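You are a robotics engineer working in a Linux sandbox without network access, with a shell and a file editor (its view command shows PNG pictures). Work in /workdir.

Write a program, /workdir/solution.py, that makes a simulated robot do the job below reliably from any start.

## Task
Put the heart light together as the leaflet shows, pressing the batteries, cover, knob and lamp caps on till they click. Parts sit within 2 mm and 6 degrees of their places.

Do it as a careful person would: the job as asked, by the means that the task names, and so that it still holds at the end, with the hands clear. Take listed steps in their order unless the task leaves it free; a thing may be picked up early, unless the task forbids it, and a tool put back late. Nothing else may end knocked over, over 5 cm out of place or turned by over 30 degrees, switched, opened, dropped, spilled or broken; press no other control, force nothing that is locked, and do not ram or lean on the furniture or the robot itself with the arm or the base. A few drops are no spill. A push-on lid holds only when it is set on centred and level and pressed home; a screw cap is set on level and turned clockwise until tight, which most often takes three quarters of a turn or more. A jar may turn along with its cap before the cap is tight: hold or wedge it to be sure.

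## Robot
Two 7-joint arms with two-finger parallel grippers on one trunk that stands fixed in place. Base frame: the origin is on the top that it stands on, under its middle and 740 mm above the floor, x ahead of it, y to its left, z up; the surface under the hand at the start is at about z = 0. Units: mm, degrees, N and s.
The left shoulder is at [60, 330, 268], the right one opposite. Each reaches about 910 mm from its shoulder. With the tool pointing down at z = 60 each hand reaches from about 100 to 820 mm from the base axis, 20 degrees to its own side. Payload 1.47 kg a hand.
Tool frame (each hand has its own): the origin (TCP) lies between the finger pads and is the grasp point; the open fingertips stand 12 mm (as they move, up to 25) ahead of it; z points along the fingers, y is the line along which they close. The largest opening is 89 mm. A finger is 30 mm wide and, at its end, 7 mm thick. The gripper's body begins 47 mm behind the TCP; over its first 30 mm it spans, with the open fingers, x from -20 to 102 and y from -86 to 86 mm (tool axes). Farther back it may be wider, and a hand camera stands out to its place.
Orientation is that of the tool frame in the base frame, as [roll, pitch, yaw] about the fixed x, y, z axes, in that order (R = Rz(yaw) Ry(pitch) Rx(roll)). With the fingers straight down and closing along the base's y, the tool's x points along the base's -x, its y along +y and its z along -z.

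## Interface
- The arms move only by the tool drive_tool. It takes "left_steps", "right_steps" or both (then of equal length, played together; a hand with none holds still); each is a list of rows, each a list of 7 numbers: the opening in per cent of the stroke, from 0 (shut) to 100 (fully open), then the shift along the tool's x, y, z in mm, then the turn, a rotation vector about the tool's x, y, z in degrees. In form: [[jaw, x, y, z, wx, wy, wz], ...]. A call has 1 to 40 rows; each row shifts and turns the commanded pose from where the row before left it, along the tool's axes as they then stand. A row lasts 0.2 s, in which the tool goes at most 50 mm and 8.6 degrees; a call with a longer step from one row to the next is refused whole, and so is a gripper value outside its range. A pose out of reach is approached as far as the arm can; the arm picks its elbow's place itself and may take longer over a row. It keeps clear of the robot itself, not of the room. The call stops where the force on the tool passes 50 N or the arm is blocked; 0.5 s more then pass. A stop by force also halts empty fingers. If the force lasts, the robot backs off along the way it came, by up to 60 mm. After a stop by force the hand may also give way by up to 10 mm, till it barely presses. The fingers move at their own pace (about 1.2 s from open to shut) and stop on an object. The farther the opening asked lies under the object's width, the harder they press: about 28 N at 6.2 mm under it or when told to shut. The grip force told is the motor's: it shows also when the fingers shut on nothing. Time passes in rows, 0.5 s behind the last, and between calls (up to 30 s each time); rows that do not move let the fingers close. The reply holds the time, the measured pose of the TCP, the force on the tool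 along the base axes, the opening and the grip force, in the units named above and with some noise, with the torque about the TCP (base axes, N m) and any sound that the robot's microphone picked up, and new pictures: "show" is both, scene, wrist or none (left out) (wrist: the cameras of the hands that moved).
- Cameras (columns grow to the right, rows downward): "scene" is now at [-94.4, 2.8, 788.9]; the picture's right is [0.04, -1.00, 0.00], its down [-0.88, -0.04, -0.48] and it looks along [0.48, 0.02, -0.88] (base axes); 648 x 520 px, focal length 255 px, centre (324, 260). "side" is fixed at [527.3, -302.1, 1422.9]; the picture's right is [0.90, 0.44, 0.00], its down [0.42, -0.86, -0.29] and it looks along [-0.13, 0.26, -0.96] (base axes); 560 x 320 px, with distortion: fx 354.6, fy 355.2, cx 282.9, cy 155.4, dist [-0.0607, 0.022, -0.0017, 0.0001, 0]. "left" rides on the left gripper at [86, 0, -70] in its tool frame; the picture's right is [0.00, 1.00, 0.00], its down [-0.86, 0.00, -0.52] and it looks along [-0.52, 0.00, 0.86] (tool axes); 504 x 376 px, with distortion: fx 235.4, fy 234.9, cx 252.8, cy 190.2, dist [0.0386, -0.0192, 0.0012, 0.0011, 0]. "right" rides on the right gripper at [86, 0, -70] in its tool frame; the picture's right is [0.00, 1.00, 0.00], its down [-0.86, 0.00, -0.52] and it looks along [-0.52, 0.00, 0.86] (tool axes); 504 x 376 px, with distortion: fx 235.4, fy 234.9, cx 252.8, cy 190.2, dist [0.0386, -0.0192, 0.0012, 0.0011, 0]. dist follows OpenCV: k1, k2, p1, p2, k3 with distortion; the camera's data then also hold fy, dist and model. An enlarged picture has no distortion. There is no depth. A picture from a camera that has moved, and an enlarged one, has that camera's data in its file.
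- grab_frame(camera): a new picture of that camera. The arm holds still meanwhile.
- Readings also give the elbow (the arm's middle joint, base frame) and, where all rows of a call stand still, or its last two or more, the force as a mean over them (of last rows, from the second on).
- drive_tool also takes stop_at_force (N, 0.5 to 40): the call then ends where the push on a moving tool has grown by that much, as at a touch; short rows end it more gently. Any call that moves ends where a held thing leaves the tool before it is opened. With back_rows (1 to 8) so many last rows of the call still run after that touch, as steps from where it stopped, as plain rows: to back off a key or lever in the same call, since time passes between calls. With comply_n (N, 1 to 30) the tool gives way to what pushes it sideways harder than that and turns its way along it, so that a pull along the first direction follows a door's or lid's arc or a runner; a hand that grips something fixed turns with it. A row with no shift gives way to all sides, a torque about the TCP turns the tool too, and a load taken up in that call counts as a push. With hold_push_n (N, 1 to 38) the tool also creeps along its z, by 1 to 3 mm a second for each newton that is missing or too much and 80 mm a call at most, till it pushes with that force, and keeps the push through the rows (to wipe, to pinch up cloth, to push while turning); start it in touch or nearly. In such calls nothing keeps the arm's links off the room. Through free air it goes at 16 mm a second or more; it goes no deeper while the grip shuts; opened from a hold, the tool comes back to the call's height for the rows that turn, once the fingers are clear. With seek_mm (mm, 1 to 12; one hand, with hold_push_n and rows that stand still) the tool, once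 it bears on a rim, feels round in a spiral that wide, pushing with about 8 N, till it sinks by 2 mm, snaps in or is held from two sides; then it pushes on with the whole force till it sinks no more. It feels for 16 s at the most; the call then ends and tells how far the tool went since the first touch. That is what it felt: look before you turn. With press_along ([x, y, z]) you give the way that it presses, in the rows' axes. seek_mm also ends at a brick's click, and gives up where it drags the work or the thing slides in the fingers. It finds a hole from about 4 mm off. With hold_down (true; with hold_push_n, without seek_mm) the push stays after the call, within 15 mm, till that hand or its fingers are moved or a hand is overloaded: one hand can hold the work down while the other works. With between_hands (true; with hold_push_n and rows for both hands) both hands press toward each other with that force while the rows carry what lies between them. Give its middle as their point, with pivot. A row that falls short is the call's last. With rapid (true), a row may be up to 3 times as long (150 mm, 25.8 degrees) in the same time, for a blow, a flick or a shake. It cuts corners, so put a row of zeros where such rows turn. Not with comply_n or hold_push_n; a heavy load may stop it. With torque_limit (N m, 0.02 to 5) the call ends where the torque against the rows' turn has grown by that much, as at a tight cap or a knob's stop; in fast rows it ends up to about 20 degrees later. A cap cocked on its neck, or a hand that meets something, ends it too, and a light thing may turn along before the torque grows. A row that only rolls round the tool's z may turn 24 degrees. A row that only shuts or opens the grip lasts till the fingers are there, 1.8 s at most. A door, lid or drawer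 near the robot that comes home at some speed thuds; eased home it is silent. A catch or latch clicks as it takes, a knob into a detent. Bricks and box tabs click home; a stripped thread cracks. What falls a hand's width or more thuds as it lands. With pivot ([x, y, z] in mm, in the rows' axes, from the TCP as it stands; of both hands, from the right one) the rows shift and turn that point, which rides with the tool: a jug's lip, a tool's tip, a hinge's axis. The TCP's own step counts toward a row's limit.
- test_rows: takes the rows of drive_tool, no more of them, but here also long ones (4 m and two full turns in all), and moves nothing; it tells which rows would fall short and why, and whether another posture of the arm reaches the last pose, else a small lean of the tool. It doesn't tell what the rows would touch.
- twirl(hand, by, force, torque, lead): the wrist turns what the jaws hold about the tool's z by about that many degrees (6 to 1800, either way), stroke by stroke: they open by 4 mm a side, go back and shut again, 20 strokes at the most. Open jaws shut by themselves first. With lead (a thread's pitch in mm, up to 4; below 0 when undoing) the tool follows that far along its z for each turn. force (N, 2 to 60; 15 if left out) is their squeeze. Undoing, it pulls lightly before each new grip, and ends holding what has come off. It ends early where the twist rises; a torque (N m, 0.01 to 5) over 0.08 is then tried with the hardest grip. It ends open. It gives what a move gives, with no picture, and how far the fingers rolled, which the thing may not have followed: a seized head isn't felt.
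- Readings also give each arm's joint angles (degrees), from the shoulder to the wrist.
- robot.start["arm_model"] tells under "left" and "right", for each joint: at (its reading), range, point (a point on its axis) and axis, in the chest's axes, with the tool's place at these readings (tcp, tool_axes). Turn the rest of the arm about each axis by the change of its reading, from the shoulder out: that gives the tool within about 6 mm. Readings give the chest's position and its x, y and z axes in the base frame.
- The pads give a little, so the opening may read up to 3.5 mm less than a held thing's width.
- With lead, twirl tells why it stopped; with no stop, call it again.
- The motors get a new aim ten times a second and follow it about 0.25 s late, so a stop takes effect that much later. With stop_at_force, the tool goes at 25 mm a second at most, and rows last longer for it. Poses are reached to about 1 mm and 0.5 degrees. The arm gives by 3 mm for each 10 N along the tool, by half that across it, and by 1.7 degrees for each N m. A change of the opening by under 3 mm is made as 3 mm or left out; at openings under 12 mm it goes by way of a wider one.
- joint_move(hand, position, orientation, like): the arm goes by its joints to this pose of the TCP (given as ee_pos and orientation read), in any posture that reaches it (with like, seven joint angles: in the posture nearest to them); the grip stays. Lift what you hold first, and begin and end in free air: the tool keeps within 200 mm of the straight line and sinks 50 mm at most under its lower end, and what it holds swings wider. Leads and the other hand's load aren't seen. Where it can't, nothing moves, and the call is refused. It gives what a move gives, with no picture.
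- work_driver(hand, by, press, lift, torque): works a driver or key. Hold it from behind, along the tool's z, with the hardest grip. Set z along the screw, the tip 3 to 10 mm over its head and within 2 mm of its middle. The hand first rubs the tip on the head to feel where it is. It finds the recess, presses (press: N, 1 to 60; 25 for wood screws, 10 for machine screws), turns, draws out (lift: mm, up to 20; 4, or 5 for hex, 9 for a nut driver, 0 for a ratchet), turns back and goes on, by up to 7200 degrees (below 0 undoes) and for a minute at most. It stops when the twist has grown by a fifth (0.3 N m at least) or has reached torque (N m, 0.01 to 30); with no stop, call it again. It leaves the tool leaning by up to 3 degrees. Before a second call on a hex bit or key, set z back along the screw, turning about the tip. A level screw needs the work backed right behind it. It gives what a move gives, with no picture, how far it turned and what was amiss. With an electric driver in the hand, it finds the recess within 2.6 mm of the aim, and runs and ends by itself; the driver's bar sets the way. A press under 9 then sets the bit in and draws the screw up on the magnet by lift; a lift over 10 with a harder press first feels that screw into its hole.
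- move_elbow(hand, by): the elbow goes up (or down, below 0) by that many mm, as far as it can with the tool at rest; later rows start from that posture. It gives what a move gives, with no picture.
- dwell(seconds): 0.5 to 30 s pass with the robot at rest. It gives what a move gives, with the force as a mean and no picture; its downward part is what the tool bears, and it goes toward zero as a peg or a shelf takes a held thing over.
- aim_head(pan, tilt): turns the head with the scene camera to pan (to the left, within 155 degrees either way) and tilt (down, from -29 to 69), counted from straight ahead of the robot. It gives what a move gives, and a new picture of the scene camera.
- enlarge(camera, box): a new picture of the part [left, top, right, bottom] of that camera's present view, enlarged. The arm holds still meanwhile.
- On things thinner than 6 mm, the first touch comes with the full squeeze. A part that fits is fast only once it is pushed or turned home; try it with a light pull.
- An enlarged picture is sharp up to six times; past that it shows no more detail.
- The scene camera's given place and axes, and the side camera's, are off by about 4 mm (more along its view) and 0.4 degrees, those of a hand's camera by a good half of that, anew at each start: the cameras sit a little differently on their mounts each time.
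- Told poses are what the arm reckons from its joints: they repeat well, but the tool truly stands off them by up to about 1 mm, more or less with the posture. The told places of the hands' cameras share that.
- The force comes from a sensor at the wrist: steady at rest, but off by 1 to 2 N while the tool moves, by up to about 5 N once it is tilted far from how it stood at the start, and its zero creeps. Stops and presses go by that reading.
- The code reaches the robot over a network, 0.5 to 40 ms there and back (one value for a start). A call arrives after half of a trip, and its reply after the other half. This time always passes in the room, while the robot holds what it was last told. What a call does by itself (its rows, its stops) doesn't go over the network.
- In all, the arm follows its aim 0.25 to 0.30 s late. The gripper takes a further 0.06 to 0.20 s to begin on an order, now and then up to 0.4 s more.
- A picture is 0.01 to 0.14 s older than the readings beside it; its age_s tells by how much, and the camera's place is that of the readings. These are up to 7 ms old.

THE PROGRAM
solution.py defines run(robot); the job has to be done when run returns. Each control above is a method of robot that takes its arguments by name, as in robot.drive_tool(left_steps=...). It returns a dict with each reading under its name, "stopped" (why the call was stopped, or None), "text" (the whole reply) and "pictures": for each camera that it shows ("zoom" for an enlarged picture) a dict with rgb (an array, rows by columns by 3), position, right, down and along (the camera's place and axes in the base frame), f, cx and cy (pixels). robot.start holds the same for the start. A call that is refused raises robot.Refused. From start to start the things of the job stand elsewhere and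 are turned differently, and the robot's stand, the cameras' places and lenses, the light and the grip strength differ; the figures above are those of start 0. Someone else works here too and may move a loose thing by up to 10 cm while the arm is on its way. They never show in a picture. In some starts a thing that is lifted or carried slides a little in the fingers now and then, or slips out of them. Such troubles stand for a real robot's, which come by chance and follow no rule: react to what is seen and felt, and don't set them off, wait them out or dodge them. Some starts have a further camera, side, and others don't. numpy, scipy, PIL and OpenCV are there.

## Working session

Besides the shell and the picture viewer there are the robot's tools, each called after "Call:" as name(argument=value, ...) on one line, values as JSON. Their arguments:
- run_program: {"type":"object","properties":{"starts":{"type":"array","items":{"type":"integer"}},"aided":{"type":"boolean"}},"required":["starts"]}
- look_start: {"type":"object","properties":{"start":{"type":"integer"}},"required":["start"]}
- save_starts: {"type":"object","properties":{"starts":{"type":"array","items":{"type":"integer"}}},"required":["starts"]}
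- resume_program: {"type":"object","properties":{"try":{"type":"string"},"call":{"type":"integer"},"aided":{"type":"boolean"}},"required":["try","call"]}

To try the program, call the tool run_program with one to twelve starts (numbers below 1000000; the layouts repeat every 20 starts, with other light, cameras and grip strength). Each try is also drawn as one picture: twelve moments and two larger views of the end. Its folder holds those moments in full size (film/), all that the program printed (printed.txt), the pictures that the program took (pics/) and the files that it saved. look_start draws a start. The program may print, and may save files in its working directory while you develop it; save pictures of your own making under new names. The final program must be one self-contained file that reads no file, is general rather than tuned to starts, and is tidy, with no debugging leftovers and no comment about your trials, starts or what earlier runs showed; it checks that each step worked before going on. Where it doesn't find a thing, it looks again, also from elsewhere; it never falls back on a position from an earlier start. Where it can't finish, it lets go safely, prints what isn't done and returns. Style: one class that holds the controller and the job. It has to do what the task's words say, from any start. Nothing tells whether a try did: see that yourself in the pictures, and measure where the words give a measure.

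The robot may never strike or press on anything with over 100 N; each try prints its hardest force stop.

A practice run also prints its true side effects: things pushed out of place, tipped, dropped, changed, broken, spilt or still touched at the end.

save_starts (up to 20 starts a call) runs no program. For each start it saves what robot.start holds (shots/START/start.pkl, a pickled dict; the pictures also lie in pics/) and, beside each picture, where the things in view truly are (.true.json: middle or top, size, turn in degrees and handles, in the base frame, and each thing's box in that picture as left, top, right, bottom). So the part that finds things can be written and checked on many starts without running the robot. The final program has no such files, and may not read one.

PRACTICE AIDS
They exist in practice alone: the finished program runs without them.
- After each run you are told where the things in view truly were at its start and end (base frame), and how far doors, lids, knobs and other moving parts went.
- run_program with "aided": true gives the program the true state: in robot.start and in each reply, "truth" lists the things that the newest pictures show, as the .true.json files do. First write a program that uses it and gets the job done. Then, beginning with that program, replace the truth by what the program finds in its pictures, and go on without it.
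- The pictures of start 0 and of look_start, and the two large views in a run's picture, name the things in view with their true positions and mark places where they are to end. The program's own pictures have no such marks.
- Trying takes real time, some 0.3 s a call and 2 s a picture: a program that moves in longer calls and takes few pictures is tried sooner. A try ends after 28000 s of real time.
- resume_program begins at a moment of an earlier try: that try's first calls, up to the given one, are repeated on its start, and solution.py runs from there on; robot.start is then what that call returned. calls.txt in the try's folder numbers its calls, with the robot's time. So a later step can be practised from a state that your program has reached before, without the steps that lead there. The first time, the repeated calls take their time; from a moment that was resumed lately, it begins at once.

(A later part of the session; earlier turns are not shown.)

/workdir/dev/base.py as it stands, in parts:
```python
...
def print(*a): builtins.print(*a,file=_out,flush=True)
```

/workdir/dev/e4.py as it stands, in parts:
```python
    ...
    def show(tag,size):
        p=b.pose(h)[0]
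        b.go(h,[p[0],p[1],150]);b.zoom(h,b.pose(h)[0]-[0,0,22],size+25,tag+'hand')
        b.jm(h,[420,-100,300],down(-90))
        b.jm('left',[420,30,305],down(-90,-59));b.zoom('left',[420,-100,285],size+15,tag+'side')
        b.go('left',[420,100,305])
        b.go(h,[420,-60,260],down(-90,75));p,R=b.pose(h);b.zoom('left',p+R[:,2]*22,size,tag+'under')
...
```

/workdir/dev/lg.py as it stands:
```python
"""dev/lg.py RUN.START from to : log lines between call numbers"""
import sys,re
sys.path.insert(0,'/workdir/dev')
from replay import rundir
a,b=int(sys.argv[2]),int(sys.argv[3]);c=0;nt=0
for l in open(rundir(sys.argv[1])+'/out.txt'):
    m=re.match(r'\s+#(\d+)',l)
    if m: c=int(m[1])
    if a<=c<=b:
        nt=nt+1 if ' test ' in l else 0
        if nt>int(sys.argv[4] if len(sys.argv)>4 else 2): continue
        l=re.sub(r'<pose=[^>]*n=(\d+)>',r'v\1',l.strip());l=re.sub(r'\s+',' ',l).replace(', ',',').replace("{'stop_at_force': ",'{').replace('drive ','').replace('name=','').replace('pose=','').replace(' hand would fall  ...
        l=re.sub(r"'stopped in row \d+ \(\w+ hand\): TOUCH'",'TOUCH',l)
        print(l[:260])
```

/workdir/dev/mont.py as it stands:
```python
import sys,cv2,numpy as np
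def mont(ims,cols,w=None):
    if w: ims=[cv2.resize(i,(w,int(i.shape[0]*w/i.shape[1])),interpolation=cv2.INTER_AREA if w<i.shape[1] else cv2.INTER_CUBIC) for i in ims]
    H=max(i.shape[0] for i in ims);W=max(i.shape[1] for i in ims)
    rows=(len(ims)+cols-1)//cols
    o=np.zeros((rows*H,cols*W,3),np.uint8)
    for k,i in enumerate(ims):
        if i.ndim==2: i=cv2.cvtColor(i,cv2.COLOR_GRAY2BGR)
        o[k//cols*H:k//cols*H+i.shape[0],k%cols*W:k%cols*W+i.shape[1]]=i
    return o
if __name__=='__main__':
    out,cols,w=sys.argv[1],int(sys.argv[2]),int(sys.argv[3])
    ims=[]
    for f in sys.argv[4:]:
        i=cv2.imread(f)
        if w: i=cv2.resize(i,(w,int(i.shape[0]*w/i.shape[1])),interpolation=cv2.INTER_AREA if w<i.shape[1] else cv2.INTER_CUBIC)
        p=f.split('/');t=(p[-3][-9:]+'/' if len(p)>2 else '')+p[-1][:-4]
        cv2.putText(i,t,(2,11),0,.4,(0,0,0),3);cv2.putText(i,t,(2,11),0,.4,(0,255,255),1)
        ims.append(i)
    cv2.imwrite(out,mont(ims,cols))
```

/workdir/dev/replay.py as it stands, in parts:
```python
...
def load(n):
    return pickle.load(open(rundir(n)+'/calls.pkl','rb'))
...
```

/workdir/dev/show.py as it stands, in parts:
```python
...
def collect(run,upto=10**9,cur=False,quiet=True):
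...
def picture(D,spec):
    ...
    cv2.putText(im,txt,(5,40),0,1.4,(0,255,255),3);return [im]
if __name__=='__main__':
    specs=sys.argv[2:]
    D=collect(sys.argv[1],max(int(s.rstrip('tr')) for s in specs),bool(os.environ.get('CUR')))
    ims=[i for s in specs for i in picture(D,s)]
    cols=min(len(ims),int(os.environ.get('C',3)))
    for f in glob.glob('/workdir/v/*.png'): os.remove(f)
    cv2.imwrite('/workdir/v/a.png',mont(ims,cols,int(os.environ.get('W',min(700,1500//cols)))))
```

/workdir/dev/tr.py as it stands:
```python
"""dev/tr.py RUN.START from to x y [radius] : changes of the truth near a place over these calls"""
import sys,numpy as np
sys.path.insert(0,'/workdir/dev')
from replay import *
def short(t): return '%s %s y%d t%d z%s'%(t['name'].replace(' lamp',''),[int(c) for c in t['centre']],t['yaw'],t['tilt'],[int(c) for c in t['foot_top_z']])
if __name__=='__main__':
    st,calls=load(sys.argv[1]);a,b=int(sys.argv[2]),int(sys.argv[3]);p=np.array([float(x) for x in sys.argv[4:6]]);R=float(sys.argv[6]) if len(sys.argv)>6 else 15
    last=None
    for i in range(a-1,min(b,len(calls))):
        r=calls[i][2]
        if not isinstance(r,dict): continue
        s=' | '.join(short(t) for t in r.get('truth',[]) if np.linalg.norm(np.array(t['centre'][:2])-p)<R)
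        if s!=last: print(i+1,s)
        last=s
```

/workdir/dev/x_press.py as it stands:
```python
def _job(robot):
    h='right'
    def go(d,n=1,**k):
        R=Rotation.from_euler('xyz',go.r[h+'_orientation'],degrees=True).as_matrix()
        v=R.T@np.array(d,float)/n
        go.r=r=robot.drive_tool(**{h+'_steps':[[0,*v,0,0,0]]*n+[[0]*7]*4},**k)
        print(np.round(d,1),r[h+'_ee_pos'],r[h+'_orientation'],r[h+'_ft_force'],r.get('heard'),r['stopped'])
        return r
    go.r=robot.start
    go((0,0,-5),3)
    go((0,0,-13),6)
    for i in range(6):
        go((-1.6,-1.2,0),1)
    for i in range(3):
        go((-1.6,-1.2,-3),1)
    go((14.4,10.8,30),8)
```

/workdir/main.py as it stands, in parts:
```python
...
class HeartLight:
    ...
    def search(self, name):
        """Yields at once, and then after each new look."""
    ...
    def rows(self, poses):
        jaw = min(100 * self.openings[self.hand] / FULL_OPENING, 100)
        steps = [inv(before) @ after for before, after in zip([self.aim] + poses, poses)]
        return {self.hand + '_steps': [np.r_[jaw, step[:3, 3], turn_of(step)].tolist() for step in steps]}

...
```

Call:
resume_program(try="012_start7", call=344)

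```text
start 7: the program ran to its end; ended at 523 s after 12 calls; force stops 0; side effects: none; picture: runs/014_start7/film.png
truly, at the start (base frame, mm): lamp board middle [397.0, -114.0, 21.0], turned -91.0 degrees; red card heart middle [419.0, 135.0, 17.0], turned -90.0 degrees; silver card heart middle [418.0, -375.0, 17.0], turned -90.0 degrees; orange battery middle [492.0, 317.0, 11.0], turned 22.0 degrees; orange battery middle [382.0, 314.0, 12.0], turned -59.0 degrees; pink battery cover middle [418.0, -555.0, 21.0], turned 137.0 degrees; black knob middle [512.0, -562.0, 14.0], turned 31.0 degrees; red lamp cap middle [171.0, 54.0, 10.0], turned -15.0 degrees; red lamp cap middle [336.0, -578.0, 10.0], turned -133.0 degrees; white lamp cap middle [265.0, -305.0, 16.0], turned -90.0 degrees; white lamp cap middle [280.0, -483.0, 16.0], turned 2.0 degrees; white lamp cap middle [244.0, 216.0, 16.0], turned -155.0 degrees; white lamp cap middle [285.0, 113.0, 16.0], turned 147.0 degrees; yellow lamp cap middle [436.0, 320.0, 16.0], turned -27.0 degrees; yellow lamp cap middle [278.0, -433.0, 16.0], turned -72.0 degrees; yellow lamp cap middle [261.0, 47.0, 16.0], turned 85.0 degrees
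truly, at the end (base frame, mm): lamp board middle [398.0, -114.0, 21.0], turned -91.0 degrees; red card heart middle [396.0, -113.0, 25.0], turned -91.0 degrees; silver card heart middle [396.0, -114.0, 30.0], turned -91.0 degrees; pink battery cover middle [404.0, -114.0, 37.0], turned -91.0 degrees; black knob middle [318.0, -200.0, 33.0], turned 91.0 degrees; red lamp cap middle [320.0, -112.0, 43.0], turned -56.0 degrees; red lamp cap middle [448.0, -115.0, 43.0], turned -35.0 degrees; white lamp cap middle [359.0, -149.0, 43.0], turned -86.0 degrees; white lamp cap middle [448.0, -194.0, 43.0], turned 60.0 degrees; white lamp cap middle [451.0, -36.0, 44.0], turned 165.0 degrees; white lamp cap middle [360.0, -77.0, 43.0], turned 48.0 degrees; yellow lamp cap middle [436.0, 320.0, 16.0], turned -27.0 degrees; yellow lamp cap middle [278.0, -433.0, 16.0], turned -72.0 degrees; yellow lamp cap middle [261.0, 47.0, 16.0], turned 85.0 degrees; yellow lamp cap middle [265.0, -360.0, 16.0], turned -90.0 degrees; red painting t-shirt middle [369.0, 487.0, 32.0], its own corners (two of the hem, then the upper outer ends) [[364.0, 566.0, 1.0], [374.0, 494.0, 1.0], [271.0, 438.0, 1.0], [446.0, 542.0, 1.0]], the middle of its top edge [347.0, 404.0, 5.0], 21% lying open
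[ 0  0 -5] [449.0, -35.3, 79.8] [179.9, 0.0, 53.3] [-0.2, 0.3, 0.2] None None
[  0   0 -13] [450.8, -34.2, 77.1] [179.7, -0.2, 53.4] [-6.1, -4.1, 20.9] None None
[-1.6 -1.2  0. ] [450.5, -34.4, 77.1] [179.6, -0.5, 53.4] [-3.3, -2.1, 19.3] None None
[-1.6 -1.2  0. ] [449.6, -34.6, 77.3] [179.6, -0.7, 53.4] [-2.2, -1.2, 18.6] None None
[-1.6 -1.2  0. ] [448.8, -35.5, 77.4] [179.5, -0.9, 53.4] [0.1, 0.1, 17.1] None None
[-1.6 -1.2  0. ] [448.2, -36.2, 77.5] [179.5, -0.9, 53.4] [2.2, 2.3, 15.8] None None
[-1.6 -1.2  0. ] [447.0, -36.9, 77.0] [179.5, -1.0, 53.4] [4.0, 3.2, 14.4] None None
[-1.6 -1.2  0. ] [446.3, -37.8, 77.6] [179.4, -1.2, 53.4] [6.0, 4.0, 14.7] None None
[-1.6 -1.2 -3. ] [446.3, -37.8, 77.4] [179.2, -1.5, 53.4] [6.9, 4.1, 17.5] None None
[-1.6 -1.2 -3. ] [446.3, -37.7, 77.3] [179.2, -1.9, 53.4] [6.9, 5.5, 21.9] None None
[-1.6 -1.2 -3. ] [445.7, -38.1, 77.3] [179.0, -2.2, 53.4] [9.1, 6.6, 24.0] None None
[14.4 10.8 30. ] [449.7, -34.8, 86.8] [-180.0, 0.3, 53.4] [0.2, 0.3, -0.1] None None
```

```bash
cd /workdir
python3 dev/tr.py 13 1 20 450 -35; python3 - <<'EOF'
import re,glob
for d in sorted(glob.glob('/workdir/runs/012_*')):
    o=[];cur=[]
    for l in open(d+'/out.txt'):
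        m=re.search(r"drive (\w) \{'stop_at_force': (\d+)\}.*row (\d+)",l)
        if m and (int(m[2])>20 or 'snap' in l): cur.append('%s/%s%s'%(m[2],m[3],'!' if 'snap' in l else ''))
        m=re.match(r' [*!] set_in',l)
        if m and cur: o.append(','.join(cur));cur=[]
    print(d[-8:],' '.join(o))
EOF
```

```text
1 white cap [451, -35, 44] y165 t0 z[34, 54]
4 white cap [451, -35, 44] y165 t1 z[34, 54]
5 white cap [452, -35, 44] y165 t1 z[34, 54]
6 white cap [452, -35, 44] y165 t3 z[33, 54]
7 white cap [452, -35, 43] y165 t5 z[32, 55]
11 white cap [452, -35, 43] y165 t5 z[32, 54]
12 white cap [451, -35, 43] y165 t3 z[32, 53]
13 white cap [451, -36, 43] y165 t0 z[33, 53]
2_start0 26/22! 26/21! 26/20! 26/15! 26/19,40/17! 26/21! 26/19! 26/22,40/24! 26/19! 26/19,40/19! 26/20,40/21! 26/22! 26/19! 26/22!
_start10 26/25! 26/23! 26/20! 26/18! 26/20,40/18! 26/19! 26/18! 26/20,40/19! 26/19! 26/23,40/22! 26/20! 26/21! 26/22,40/20! 26/23,40/24!
_start11 26/24!
_start14 26/23!
2_start2 26/21! 26/22! 26/20! 26/17! 26/17! 26/19,40/18! 26/22! 26/20,40/18!
2_start3 26/20! 26/20! 26/21! 26/18,40/18! 26/20,40/21! 26/21,40/20! 26/21,40/22! 26/23,40/26! 26/18,40/16! 26/20! 26/20,40/19! 26/19,40/17! 26/18! 26/16,40/14!
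2_start4 
2_start5 26/25! 26/25! 26/20! 26/18,40/16! 26/19,40/19! 26/21,40/20! 26/20,40/19! 26/20! 26/21,40/20! 26/24,40/24! 26/20,40/20! 26/21,40/20! 26/22! 26/23,40/24!
2_start6 26/23! 26/22! 26/21! 26/20! 26/23,40/22! 26/21,40/19! 26/20! 26/21,40/18! 26/21! 26/22,40/21
2_start7 26/25! 26/26! 26/19! 26/18! 26/19,40/17! 26/19,40/18! 26/18,40/16! 26/21,40/19! 26/20! 26/21,40/22
2_start8 26/22! 26/24! 26/19! 26/15! 26/19,40/16! 26/22! 26/23! 26/20,40/20! 26/20,40/20! 26/22,40/23! 26/19! 26/22,40/20! 26/21,40/20! 26/22,40/22!
2_start9 26/24! 26/25! 26/20!
```

```bash
cd /workdir; python3 dev/lg.py 12.0 495 513 0| cut -c1-170; python3 dev/tr.py 12.0 495 560 176 337 40; echo;  python3 dev/lg.py 12.6 124 137 0| cut -c1-170; python3 dev/tr.py 12.6 120 200 238 465 40
```

```text
#495 665.1 l [361.9,68.3,85.2] [179.6,0.3,-26.8] F [-0.1,0.1,0.3] w 0.0 22.4 q [-93,-1,133,142,2,37,12]
#496 669.4 l {26} [362.8,67.8,77.4] [179.6,0.3,-26.8] F [-0.3,0.5,2.0] w 0.0 21.7 q [-92,-3,133,142,5,35,10] ['heard: snap',TOUCH]
#497 670.3 l [361.5,68.5,91.4] [-179.8,0.1,-26.7] F [-0.2,0.3,0.1] w 0.0 23.1 q [-91,0,132,142,0,38,14]
* press_home white cap [-35.80,-37.94,42.70] -> None
* set_in [-35.80,-37.94,42.70] -> True
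* do_step white cap [-35.80,-37.94,42.70] -> None
* find white cap [-78.54,51.55,42.70] -> <white cap [221.62 386.34 16. ] h116.6 t0.0>
* choose_grasp <white cap [221.62 386.34 16. ] h116.6 t0.0> [-78.54,51.55,42.70] -> <tool=[226.47 390.64 33.95] h41.6 t162.0 cost=-8.00 hand=left>
#501 674.8 l [242.2,405.8,105.1] [165.2,10.0,-14.7] F [0.0,0.4,0.3] w 36.7 0.1 q [-150,53,120,162,-36,74,-6]
#502 676.0 move_ l [242.4,405.8,105.2] [165.3,10.1,-14.7] F [-0.1,0.2,0.4] w 36.7 0.1 q [-175,35,145,164,-14,64,-26]
* take_stock v503 white cap -> None
loose yellow(284,344) yellow(302,446) white(221,393) yellow(287,-206) white(360,-223) knob(495,224) yellow(299,-303) yellow(220,-525)
* measure_part <white cap [218.46 393.12 10.03] h63.4 t0.0> [v504] -> <[218.75 393.11 10.32] h-0.5 t1.1 score=0.80>
* choose_grasp <white cap [218.46 393.12 10.03] h63.4 t0.0> [-78.54,51.55,42.70] -> <tool=[223.46 392.09 29.89] h-11.6 t146.0 cost=0.00 hand=left>
#507 678.5 l [245.3,388.5,63.1] [-179.9,34.2,-11.5] F [0.1,0.7,0.6] w 36.7 0.1 q [-146,8,139,155,-16,65,-5]
* measure_part <white cap [218.03 393.14 9.5 ] h63.4 t0.0> [v504,v508] -> <[218.05 393.17 9.52] h62.6 t0.7 score=0.78>
* choose_grasp <white cap [218.03 393.14 9.5 ] h63.4 t0.0> [-78.54,51.55,42.70] -> <tool=[220. 392.74 29.86] h-11.6 t154.0 cost=0.00 hand=left>
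#511 680.3 l {6} [231.6,390.8,53.5] [180.0,25.9,-11.4] F [-0.1,0.0,0.6] w 36.7 0.1 q [-151,19,138,164,-25,59,-1]
#512 683.0 l {5} [221.8,392.2,33.7] [180.0,25.9,-11.4] F [0.1,0.3,0.5] w 36.7 0.0 q [-150,16,135,166,-26,53,-1] [TOUCH]
! pick the fingers met something on their way down
#513 684.5 l [222.1,392.5,75.0] [180.0,25.8,-11.4] F [-0.1,0.6,0.3] w 36.7 0.1 q [-150,29,136,164,-29,67,2]
495 

#124 159.2 l [348.1,-43.3,73.7] [179.9,-0.3,6.6] F [0.0,0.1,-0.2] w 0.0 20.7 q [-76,-22,128,126,26,41,40]
* press_home battery [-0.40,18.70,30.60] -> None
* set_in [-0.40,18.70,30.60] -> True
* do_step battery [-0.40,18.70,30.60] -> None
* find battery [-0.40,-7.30,30.60] -> <battery [337.56 416.8 5.2 ] h154.8 t0.0>
* choose_grasp <battery [337.56 416.8 5.2 ] h154.8 t0.0> [-0.40,-7.30,30.60] -> <tool=[337.56 416.8 27.07] h-25.2 t180.0 cost=-8.00 hand=left>
#127 163.6 l [337.4,416.7,103.4] [-180.0,0.0,29.9] F [-0.1,-0.2,-0.1] w 26.7 0.1 q [-135,49,114,158,-51,60,51]
#128 165.1 move_ l [337.6,416.3,103.3] [-180.0,0.1,29.9] F [0.1,0.2,0.0] w 26.7 0.0 q [-172,25,152,161,-17,42,25]
* take_stock v129 battery -> None
loose white(211,346) yellow(259,406) yellow(207,-320) white(-13,-355) white(229,-222) knob(388,-458) red(223,167) yellow(33,188) white(181,257) red_heart(365,222) silver_
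* measure_part <battery [341.63 415.66 10.18] h158.1 t6.0> [v130] -> <[341.63 415.66 10.18] h158.1 t8.0 score=0.96>
* choose_grasp <battery [341.63 415.66 10.18] h158.1 t6.0> [-0.40,-7.30,30.60] -> <tool=[339.38 416.56 33.12] h-21.9 t174.0 cost=-3.20 hand=left>
#132 167.9 l [336.1,417.7,72.8] [179.8,-5.8,-22.1] F [-0.1,0.6,0.1] w 26.7 0.0 q [-153,31,123,165,-38,34,-15]
* measure_part <battery [342.79 415.21 10.26] h-24.7 t0.5> [v130,v133] -> <[342.79 415.21 10.26] h155.3 t3.8 score=0.93>
* choose_grasp <battery [342.79 415.21 10.26] h-24.7 t0.5> [-0.40,-7.30,30.60] -> <tool=[342.97 415.13 32.13] h-24.7 t179.5 cost=-8.00 hand=left>
#135 169.4 l {6} [343.2,415.3,58.4] [-179.9,0.6,-24.9] F [0.0,-0.3,0.2] w 26.7 0.1 q [-144,22,121,161,-34,35,-16]
#136 172.4 l {5} [343.4,414.6,34.2] [-179.9,0.5,-24.9] F [-0.2,-0.1,0.1] w 26.7 0.0 q [-137,14,114,162,-31,27,-19] [TOUCH]
! pick the fingers met something on their way down
#137 173.8 l [343.3,415.2,71.1] [-179.8,0.5,-24.9] F [-0.2,0.0,-0.1] w 26.7 0.0 q [-144,26,122,161,-36,39,-15]
120 
```

```bash
cd /workdir && C=4 python3 dev/show.py 12.6 129r 133 140r 129t && cp v/a.png /tmp/a6.png && C=4 python3 dev/show.py 12.0 503r 508 503t && python3 - <<'EOF'
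import cv2,numpy as np
a=cv2.imread('/tmp/a6.png');b=cv2.imread('/workdir/v/a.png');cv2.imwrite('/workdir/v/a.png',np.vstack([a,b]))
EOF
python3 dev/lg.py 12.6 138 204 0| grep "{5}\|measure_part\| pick" | cut -c1-170;python3 dev/lg.py 12.0 514 552 0| grep "{5}\|measure_part\| pick" | cut -c1-170
```

```text
* measure_part <battery [341.65 415.71 10.04] h158.2 t6.5> [v146] -> <[341.65 415.71 10.04] h158.2 t8.4 score=0.94>
* measure_part <battery [342.73 415.29 10.13] h-24.8 t0.9> [v146,v150] -> <[342.73 415.29 10.13] h155.2 t3.8 score=0.98>
#153 188.6 l {5} [343.3,415.2,34.3] [-179.9,1.0,-24.6] F [0.2,-0.1,1.1] w 26.7 0.0 q [-148,10,127,163,-22,25,-25] [TOUCH]
! pick the fingers met something on their way down
* measure_part <battery [343.05 414.87 10.08] h153.9 t3.1> [v163] -> <[343.05 414.87 10.08] h153.9 t8.0 score=0.91>
* measure_part <battery [342.43 415.14 10.08] h155.5 t0.8> [v163,v166] -> <[342.43 415.14 10.08] h155.5 t4.7 score=0.97>
#169 205.7 l {5} [342.2,416.1,33.9] [-179.8,0.6,155.4] F [0.0,0.0,0.8] w 26.7 0.3 q [-152,11,130,164,-19,23,151] [TOUCH]
! pick the fingers met something on their way down
* measure_part <battery [341.91 415.63 9.99] h158.0 t5.9> [v179] -> <[341.91 415.63 9.99] h158.0 t8.0 score=0.93>
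* measure_part <battery [342.6 415.23 9.75] h-24.8 t1.1> [v179,v182] -> <[342.6 415.23 9.75] h155.1 t4.3 score=0.95>
#185 222.9 l {5} [340.1,416.9,34.2] [179.9,1.0,-24.7] F [-0.1,-0.1,0.8] w 26.7 0.1 q [-139,14,115,162,-31,28,-19] [TOUCH]
! pick the fingers met something on their way down
* measure_part <battery [343.23 415.32 11.22] h153.4 t4.6> [v195] -> <[343.23 415.32 11.22] h153.4 t6.1 score=0.90>
* measure_part <battery [342.67 415.21 10.37] h155.3 t0.1> [v195,v198] -> <[342.67 415.21 10.37] h155.3 t3.2 score=0.90>
#201 239.9 l {5} [342.5,415.7,34.1] [179.9,-0.3,155.4] F [0.1,0.1,1.1] w 26.7 0.5 q [-152,10,130,163,-20,24,153] [TOUCH]
* pick <battery [342.67 415.21 10.37] h155.3 t0.1> [-0.40,-7.30,30.60] -> None
* measure_part <white cap [218.52 393.35 9.99] h63.4 t0.0> [v524] -> <[218.69 393.37 10.17] h0.9 t0.4 score=0.82>
* measure_part <white cap [218.03 393.28 9.42] h63.4 t0.0> [v524,v527] -> <[218.05 393.27 9.46] h2.2 t0.5 score=0.81>
#530 697.6 l {5} [218.1,393.3,32.5] [-180.0,18.0,-11.6] F [-0.1,0.5,0.3] w 36.7 0.0 q [-158,27,136,173,-35,50,0] [TOUCH]
! pick the fingers met something on their way down
* measure_part <white cap [218.37 393.4 9.87] h63.4 t0.0> [v542] -> <[218.56 393.42 10.07] h1.2 t0.4 score=0.81>
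* measure_part <white cap [217.78 393.24 9.31] h63.4 t0.0> [v542,v546] -> <[217.79 393.22 9.33] h5.0 t0.2 score=0.76>
#550 713.1 l {5} [219.2,393.3,28.8] [-179.8,26.2,-11.5] F [0.2,0.4,0.6] w 36.7 0.1 q [-143,17,127,166,-30,53,1]Traceback (most recent call last):
  File "/workdir/dev/show.py", line 45, in <module>
    ims=[i for s in specs for i in picture(D,s)]
                                   ~~~~~~~^^^^^
  File "/workdir/dev/show.py", line 36, in picture
    v=D['views'][n];im=cv2.resize(np.uint8(v.rgb[...,::-1]),None,fx=2,fy=2,interpolation=cv2.INTER_CUBIC);txt=spec
      ~~~~~~~~~~^^^
KeyError: 140
```

View /workdir/v/a.png

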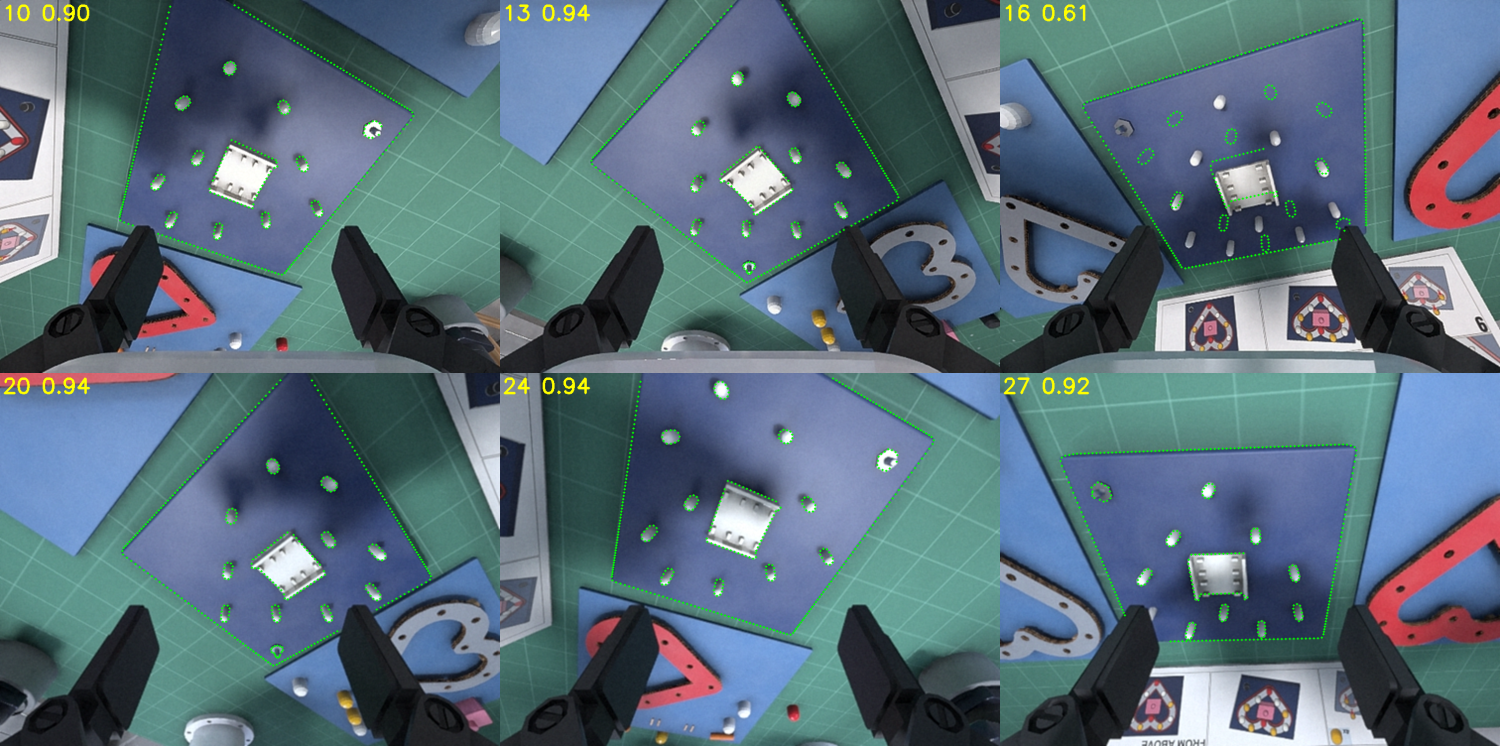

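```bash
cd /workdir && python3 - <<'EOF'
import re
s=open('dev/show.py').read()
s=s[:s.index("if __name__")]+'''if __name__=='__main__':
    for f in glob.glob('/workdir/v/*.png'): os.remove(f)
    groups=[]
    for a in sys.argv[1:]:
        if '.' in a or not groups: groups.append((a,[]))
        else: groups[-1][1].append(a)
    ims=[]
    for run,specs in groups:
        D=collect(run,max(int(s.rstrip('tr')) for s in specs)+8,bool(os.environ.get('CUR')))
        for s in specs:
            n=int(s.rstrip('tr'));m=min((D['tops'] if s.endswith('t') else D['views']),key=lambda k:abs(k-n-.1))
            ims+=picture(D,s.replace(str(n),str(m)))
    cols=min(len(ims),int(os.environ.get('C',4)))
    cv2.imwrite('/workdir/v/a.png',mont(ims,cols,int(os.environ.get('W',min(700,1500//cols)))))
'''
open('dev/show.py','w').write(s)
EOF
python3 dev/show.py 12.6 129r 133 141r 166 12.0 503r 508 503t
```

```text
(no output)
```

View /workdir/v/a.png

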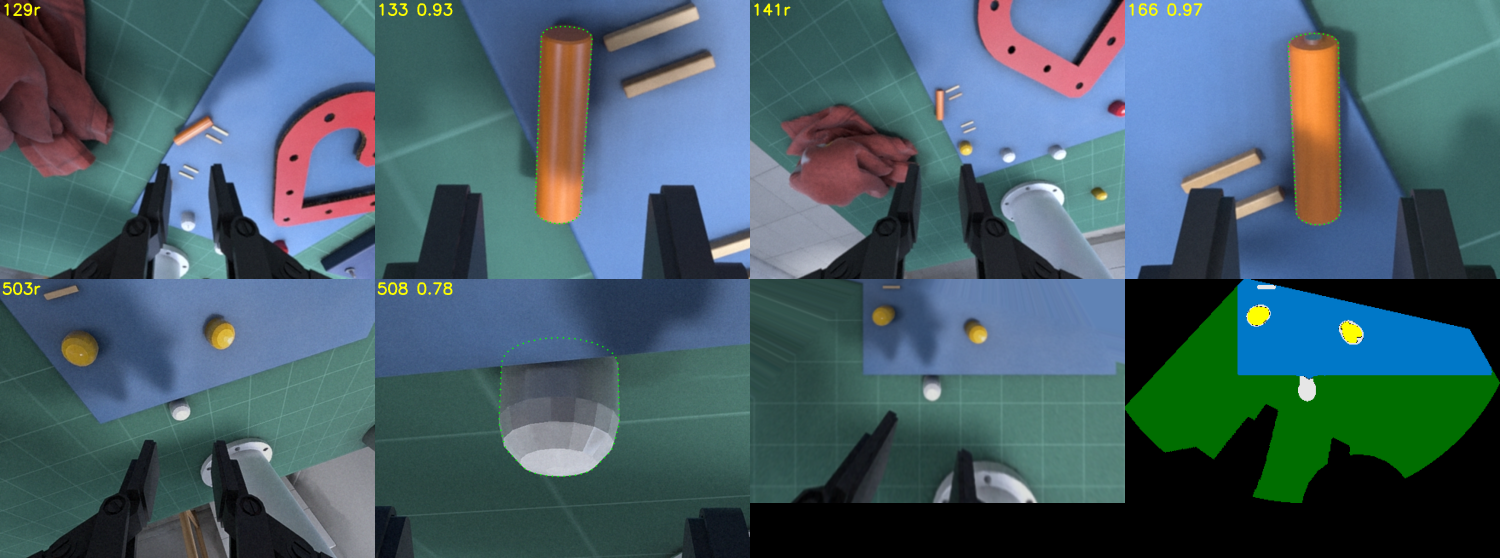

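```bash
cd /workdir && python3 dev/lg.py 12.2 447 466 1| cut -c1-250; echo; python3 dev/lg.py 12.14 54 100 1| cut -c1-250
```

```text
#447 636.2 r [265.6,186.3,190.1] [179.8,0.3,34.8] F [-0.8,0.1,0.2] w 36.9 0.1 q [51,19,19,99,-7,62,38]
* take_stock v448 white cap -> None
loose yellow(42,203) yellow(200,350) white(159,297) yellow(165,-310) yellow(171,-593) yellow(307,-460) red(313,483) white(54,148) knob(-65,39)
* find white cap [-35.80,-37.94,42.70] -> <white cap [159.88 297.09 16. ] h153.4 t0.0>
#449 642.7 r [336.2,-561.9,228.9] [-180.0,0.3,-40.0] F [-0.5,-0.1,0.5] w 36.9 0.1 q [3,-27,-38,136,-17,66,15]
* choose_grasp <white cap [159.88 297.09 16. ] h153.4 t0.0> [-35.80,-37.94,42.70] -> <tool=[168.11 292.98 32.86] h-26.6 t154.0 cost=-8.00 hand=left>
#452 647.9 l [196.7,278.5,99.8] [158.2,14.7,-84.5] F [-0.1,1.2,0.2] w 36.9 0.0 q [-112,43,132,165,-27,78,-32]
#453 649.1 move_ l [197.1,278.3,99.9] [158.2,14.7,-84.4] F [0.0,1.2,0.2] w 36.9 0.1 q [-137,33,159,166,-11,71,-48]
* take_stock v454 white cap -> None
loose yellow(43,204) white(158,297) yellow(200,350) yellow(165,-310) yellow(171,-593) yellow(307,-460) red(313,483) white(54,148) knob(-65,39)
* measure_part <white cap [160.21 297.78 15.49] h63.4 t0.0> [v455] -> <[160.22 297.8 15.48] h2.3 t0.2 score=0.99>
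* choose_grasp <white cap [160.21 297.78 15.49] h63.4 t0.0> [-35.80,-37.94,42.70] -> <tool=[162. 296.88 35.85] h-26.6 t154.0 cost=0.00 hand=left>
#457 652.6 l [177.2,288.7,71.3] [-180.0,26.0,-26.4] F [0.1,1.2,0.3] w 36.9 0.1 q [-131,36,148,172,-19,67,12]
* measure_part <white cap [160.04 298.13 15.23] h63.4 t0.0> [v455,v458] -> <[160.04 298.14 15.22] h2.0 t0.3 score=0.97>
* choose_grasp <white cap [160.04 298.13 15.23] h63.4 t0.0> [-35.80,-37.94,42.70] -> <tool=[161.84 297.23 35.59] h-26.6 t154.0 cost=0.00 hand=left>
#460 654.3 l {6} [171.9,291.6,59.2] [-180.0,26.0,-26.4] F [0.0,1.1,0.1] w 36.9 0.1 q [-131,35,147,174,-20,65,12]
#461 657.0 l {5} [161.3,297.5,35.4] [-180.0,26.0,-26.4] F [0.2,1.1,0.2] w 36.9 0.1 q [-136,29,151,177,-19,57,9]
#462 658.7 l [161.3,297.5,35.3] [-180.0,26.0,-26.4] F [0.1,1.3,0.1] w 20.8 28.1 q [-136,29,151,177,-19,57,9]
#463 659.7 l [161.4,297.1,45.5] [-180.0,26.0,-26.4] F [0.1,1.3,0.1] w 20.8 28.0 q [-136,33,151,177,-19,61,9] ["left hand out of reach,approached as far as the arm can: row 2 (row 2: the arm would meet the robot's body; short by 6.0 mm and 0.0 degrees
! pick the arm was stopped on its way
#464 660.4 l [161.3,297.2,45.4] [-180.0,26.0,-26.4] F [0.0,1.2,0.2] w 20.8 28.0 q [-136,33,151,177,-19,61,9] ["left hand out of reach,approached as far as the arm can: row 1 (row 1: the arm would meet the robot's body; short by 8.0 mm and 0.0 degrees
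! do_step the arm was stopped on its way
#465 661.1 l [161.3,297.2,45.4] [-180.0,26.0,-26.4] F [0.0,1.3,0.1] w 20.8 27.8 q [-136,33,151,177,-19,61,9] ["left hand out of reach,approached as far as the arm can: row 1 (row 1: the arm would meet the robot's body; short by 8.0 mm and 0.0 degrees
#466 661.9 l [161.3,297.2,45.4] [-180.0,26.0,-26.4] F [0.0,1.3,0.0] w 20.8 27.8 q [-136,33,151,177,-19,61,9] ["left hand out of reach,approached as far as the arm can: row 1 (row 1: the arm would meet the robot's body; short by 31.0 mm and 0.0 degree
real 896.3856904506683 cpu 40.807509865

#54 95.7 l [336.5,562.4,228.7] [179.9,0.2,40.0] F [-0.2,0.2,-0.2] w 0.0 21.2 q [-155,38,126,135,-31,72,27]
#55 96.7 move_ l [336.3,561.9,228.5] [179.9,0.2,40.0] F [-0.2,0.1,-0.4] w 0.0 21.3 q [-171,29,137,136,-21,67,18]
#56 test right: row 29,31 (row 29: the arm would meet the robot's body; short by 29.0 mm and 4.0 degrees; no clear posture reaches the last pose from here)
* choose_grasp <battery [163.28 284.31 5.2 ] h90.0 t0.0> [-0.40,-7.30,30.60] -> <tool=[163.28 272.08 23.33] h-90.0 t146.0 cost=-8.00 hand=left>
#63 102.0 l [163.2,229.9,85.4] [-150.9,18.4,-30.2] F [0.0,-0.2,-0.4] w 26.8 0.2 q [-88,27,151,166,-25,73,49]
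* take_stock v64 battery -> None
loose red(134,164) white(231,244) battery(167,287) yellow(256,375) red(422,-571) yellow(234,57) white(-21,-326) white(91,74) white(209,-305) white(-18,323) battery(652,637) red_heart(374,131) silver_heart(360,-379)
* measure_part <battery [166.73 286.15 4.54] h-90.1 t0.5> [v65] -> <[166.73 286.15 4.54] h89.9 t1.0 score=0.99>
#66 106.7 l [335.7,561.5,228.9] [179.8,0.1,39.9] F [-0.3,-0.2,-0.4] w 26.8 0.0 q [-139,57,119,133,-47,85,41]
#67 108.0 move_ l [336.2,560.7,229.6] [179.9,0.1,39.8] F [0.0,0.1,-0.3] w 26.8 0.2 q [-174,28,140,137,-19,66,16]
#68 test right: row 29,31 (row 29: the arm would meet the robot's body; short by 28.0 mm and 4.0 degrees; no clear posture reaches the last pose from here)
! choose_grasp neither hand can get at it
! pick neither hand can get at it
#92 109.2 r [335.5,-561.2,231.6] [-179.9,0.0,-39.9] F [0.0,-0.5,0.4] w 88.7 0.1 q [-26,-21,-12,137,-5,64,4]
#94 110.8 r [335.5,-561.5,190.0] [-179.9,0.0,-40.0] F [0.5,-0.5,0.4] w 88.7 0.1 q [-26,-19,-13,142,-5,56,4]
* take_stock v95 battery -> None
loose red(427,-571) yellow(211,-415) yellow(235,-375) white(213,-304) white(230,-511) knob(416,-524) cover(169,-539) red(134,164) white(231,244) yellow(256,375) yellow(234,57) white(-21,-326) white(91,74) white(-18,323) battery(652,637) red_heart(374
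* find battery [-0.40,-7.30,30.60] -> <battery [652.16 637.18 5.2 ] h18.8 t0.0>
* choose_grasp <battery [652.16 637.18 5.2 ] h18.8 t0.0> [-0.40,-7.30,30.60] -> <tool=[652.16 637.18 27.07] h18.8 t180.0 cost=-8.00 hand=left>
#98 114.3 l [656.4,618.7,108.5] [-175.5,0.7,-37.0] F [0.3,-0.9,-0.1] w 26.8 0.1 q [-168,-59,119,74,50,70,-86] ['stops so far: 1,the hardest at 50 N','stopped in row 14 (left hand): the force on the tool passed its limit at 50 N (the readings are from
! pick the arm was stopped on its way
#99 115.8 l [655.1,617.9,107.1] [-176.6,0.6,-36.7] F [-0.7,-2.8,-1.2] w 25.9 0.0 q [-169,-59,119,73,50,71,-85] ['stops so far: 1,the hardest at 50 N']
```

```bash
cd /workdir
python3 dev/mont.py v/a.png 2 750 shots/14/pics/*scene.png $(ls runs/012_start14/pics/*.png | sed -n '19p') 2>&1; ls runs/012_start14/pics/*.png | wc -l; python3 dev/lg.py 12.14 99 108 1| cut -c1-200; grep -n "#98" runs/012_start14/out.txt | cut -c150-; python3 - <<'EOF'
import json,glob
names={}
for s in range(20):
    for f in glob.glob('/workdir/shots/%d/pics/*.true.json'%s):
        d=json.load(open(f));d=d if isinstance(d,list) else d.get('things',d)
        for t in d: names.setdefault(t['name'],{})[s]=t
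for n,v in names.items():
    if not any(k in n for k in('cap','battery','knob','card heart','lamp board')): print(n,len(v),[(s,[int(x) for x in (t.get('centre') or t.get('top'))]) for s,t in list(v.items())[:20:3]])
EOF
```

```text
41
#99 115.8 l [655.1,617.9,107.1] [-176.6,0.6,-36.7] F [-0.7,-2.8,-1.2] w 25.9 0.0 q [-169,-59,119,73,50,71,-85] ['stops so far: 1,the hardest at 50 N']
#101 117.5 l [654.8,618.2,191.5] [-176.5,0.6,-36.7] F [-1.3,-3.6,-1.6] w 25.9 0.2 q [-170,-55,115,66,46,80,-83] ['stops so far: 1,the hardest at 50 N']
* take_stock v102 battery -> None
loose red(427,-571) yellow(211,-415) yellow(235,-375) white(213,-304) white(230,-511) knob(416,-524) cover(169,-539) red(134,164) white(231,244) yellow(256,375) yellow(234,57) white(-21,-326) white(91
* find battery [-0.40,-7.30,30.60] -> <battery [166.73 286.15 4.54] h-90.1 t0.5>
#103 121.0 l [336.0,561.0,229.2] [179.5,0.0,40.2] F [0.2,0.2,-0.2] w 26.5 0.1 q [-117,-53,59,134,44,83,-39] ['stops so far: 1,the hardest at 50 N']
#104 122.8 move_ l [335.6,561.3,229.1] [179.6,0.1,40.2] F [-0.1,0.0,-0.3] w 26.5 0.1 q [-49,-21,8,137,4,63,-3]
#105 test right: row 27,28,29 (row 27: the arm would meet the other arm; short by 26.0 mm and 4.0 degrees; no clear posture reaches the last pose from here)
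* choose_grasp <battery [166.73 286.15 4.54] h-90.1 t0.5> [-0.40,-7.30,30.60] -> <tool=[166.72 276.56 24.2 ] h-90.1 t154.0 cost=-8.00 hand=left>
#108 127.3 l [167.5,242.8,92.5] [-158.4,14.6,-32.1] F [-0.2,0.1,-0.4] w 26.5 0.1 q [22,-50,45,173,18,70,4] ['stops so far: 1,the hardest at 50 N']
 far: 1, the hardest at 50 N', 'stopped in row 14 (left hand): the force on the tool passed its limit at 50 N (the readings are from after the stop); the commanded pose is now the measured one']
silver heart board 1 [(0, [380, -265, 7])]
```

View /workdir/v/a.png

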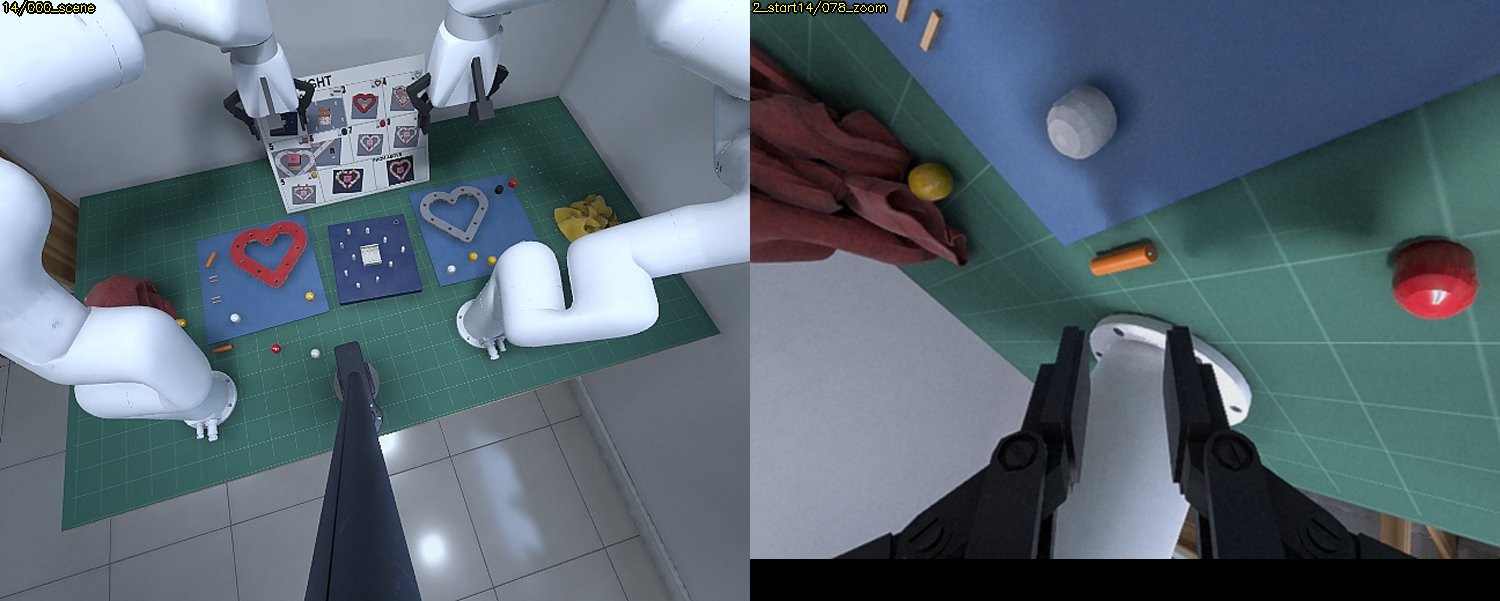

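```bash
cd /workdir; python3 dev/lg.py 12.9 184 201 0| cut -c1-190; python3 dev/tr.py 12.9 190 200 379 -194 30; python3 dev/show.py 12.9 195r 199 195t 12.10 466 471 487 491; python3 dev/lg.py 12.10 462 502 0| grep "\* \(choose\|pick\|measure_[hp]\|line\|set\)\|grip\|{3}" | cut -c1-190
```

```text
#186 252.6 r {6} [388.6,-535.9,54.3] [-179.8,-0.1,-86.6] F [-0.5,-0.4,0.2] w 38.0 0.0 q [-142,-10,112,145,18,31,40]
#187 255.3 r {5} [388.9,-535.4,27.5] [-179.7,-0.1,-86.6] F [-0.8,-0.3,-0.1] w 38.0 0.2 q [-152,-16,123,145,29,28,33]
#188 257.0 r [388.9,-535.4,27.5] [-179.7,-0.1,-86.6] F [-0.5,-0.4,-0.1] w 21.6 28.4 q [-152,-16,123,145,29,28,33]
#189 258.2 r [388.6,-535.7,52.9] [-179.7,-0.1,-86.6] F [-1.0,-0.5,-0.4] w 21.6 27.7 q [-143,-10,113,145,18,31,40]
#190 258.9 r [388.2,-535.5,73.0] [-179.8,-0.2,-86.6] F [-0.7,-0.4,-0.4] w 21.6 27.7 q [-132,-2,100,145,3,33,51]
* pick <knob [ 387.58 -527.98 7.29] h63.4 t0.0> [88,-77.80,32.70] -> None
grip [-7.52 0.99 20.19] z [ 0. -0.01 -1. ] x [-0.87 -0.5 0. ]
#192 262.4 r [355.9,-245.8,74.2] [-180.0,0.3,18.3] F [-0.3,-0.1,0.4] w 0.0 22.8 q [-112,23,122,159,-31,38,20] ['stopped in row 16 (right hand): the held thing left the tool; the commanded po
! line_up it slipped out of the fingers
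! set_in it slipped out of the fingers
#193 263.2 r [355.8,-245.5,74.2] [-179.9,0.3,18.3] F [-0.7,-0.5,0.2] w 0.0 22.4 q [-112,23,122,159,-31,38,20]
#195 265.2 r [355.4,-246.2,189.8] [-179.9,0.2,18.3] F [-0.7,-0.5,0.2] w 0.0 22.7 q [-117,40,137,149,-28,66,22]
#196 266.3 move_ r [356.2,-246.1,189.7] [-179.9,0.3,18.3] F [-0.7,-0.1,0.3] w 0.0 22.7 q [-138,32,156,150,-14,60,9]
* take_stock v197 knob -> None
loose red(221,-502) yellow(266,-362) yellow(301,-440) knob(377,-192) white(450,-454) white(262,-254) yellow(224,180) white(247,270) yellow(278,384) white(172,166) white(-18,-329) red(238,97)
* find knob [88,-77.80,32.70] -> <knob [ 377.47 -192.72 8. ] h180.0 t0.0>
* choose_grasp <knob [ 377.47 -192.72 8. ] h180.0 t0.0> [88,-77.80,32.70] -> <tool=[ 377.47 -192.72 28.96] h45.0 t180.0 cost=-8.00 hand=right>
#200 269.4 r [377.6,-193.1,103.4] [179.9,-0.2,-9.9] F [-0.3,-0.5,-0.2] w 38.0 0.1 q [-128,13,151,152,-10,39,40]
* take_stock v201 knob -> None
loose yellow(267,-362) knob(376,-192) red(221,-502) yellow(301,-440) white(450,-454) white(262,-254) yellow(224,180) white(247,270) yellow(278,384) white(172,166) white(-18,-329) red(238,97)
* measure_part <knob [ 377.9 -193.77 7.52] h12.7 t93.1> [v202] -> <[ 377.9 -193.77 7.52] h144.4 t93.1 score=0.57>
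! choose_grasp neither hand can get at it
! pick neither hand can get at it
190 
192 black knob [384, -200, 12] y-160 t107 z[-3, 26]
193 black knob [379, -194, 11] y-156 t86 z[-4, 26]
* measure_part <yellow cap [ 192.86 -429.73 9.48] h-5.7 t179.5> [v463,v466] -> <[ 192.86 -429.73 9.48] h176.7 t179.5 score=0.96>
* choose_grasp <yellow cap [ 192.86 -429.73 9.48] h-5.7 t179.5> [39.77,75.41,42.70] -> <tool=[ 200.7 -432.74 31.11] h-20.7 t146.0 cost=-3.96 hand=right>
* pick <yellow cap [ 192.86 -429.73 9.48] h-5.7 t179.5> [39.77,75.41,42.70] -> None
grip [ 5.25 0.17 22.15] z [ 0.56 -0. 0.83] x [ 0.8 -0.26 -0.55]
* line_up [39.77,75.41,42.70] -> None
* set_in [39.77,75.41,42.70] -> False
* measure_held -> <[ 192.63 -429.97 55.31] h-5.8 t179.5 score=1.00>
grip [ 5.46 0.09 22.22] z [ 0.57 -0. 0.82] x [ 0.82 -0. -0.57]
#477 663.4 r {3} [233.5,-35.5,29.3] [-179.7,-25.0,-160.0] F [1.1,-1.1,-0.9] w 20.8 27.8 q [47,13,4,136,14,52,-158] [TOUCH]
* set_aside -> None
* choose_grasp <yellow cap [220.03 -40.43 11.47] h-159.6 t120.6> [39.77,75.41,42.70] -> <tool=[220.6 -45.61 32.63] h-154.1 t163.8 cost=-2.85 hand=left>
* measure_part <yellow cap [218.58 -42.77 10.73] h-145.6 t110.6> [v486] -> <[218.58 -42.77 10.73] h34.5 t110.6 score=0.96>
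* choose_grasp <yellow cap [218.58 -42.77 10.73] h-145.6 t110.6> [39.77,75.41,42.70] -> <tool=[220.12 -41.71 32.41] h-145.5 t180.0 cost=-8.00 hand=left>
* measure_part <yellow cap [218.64 -42.26 10.2 ] h-145.5 t110.5> [v486,v489] -> <[218.64 -42.26 10.2 ] h-143.1 t110.5 score=0.71>
* choose_grasp <yellow cap [218.64 -42.26 10.2 ] h-145.5 t110.5> [39.77,75.41,42.70] -> <tool=[220.18 -41.2 31.88] h-145.4 t180.0 cost=-8.00 hand=left>
* pick <yellow cap [218.64 -42.26 10.2 ] h-145.5 t110.5> [39.77,75.41,42.70] -> None
grip [ 2.07 -0.34 21.1 ] z [ 0.94 -0. 0.35] x [ 0.35 -0. -0.94]
* line_up [39.77,75.41,42.70] -> None
* set_in [39.77,75.41,42.70] -> False
* measure_held -> <[221.92 -39.83 51.31] h-145.2 t121.8 score=0.62>
grip [-1.78 0.09 26.38] z [0.85 0. 0.53] x [ 0.53 0. -0.85]
#500 698.0 l {3} [231.3,-43.6,30.6] [-180.0,-30.1,159.8] F [0.4,-1.0,0.5] w 22.0 27.9 q [10,37,49,118,-10,60,-133]
* set_aside -> None
* choose_grasp <yellow cap [220.36 -39.48 6.88] h159.4 t91.9> [39.77,75.41,42.70] -> <tool=[222.24 -40.17 27.93] h159.8 t180.0 cost=-7.99 hand=left>
```

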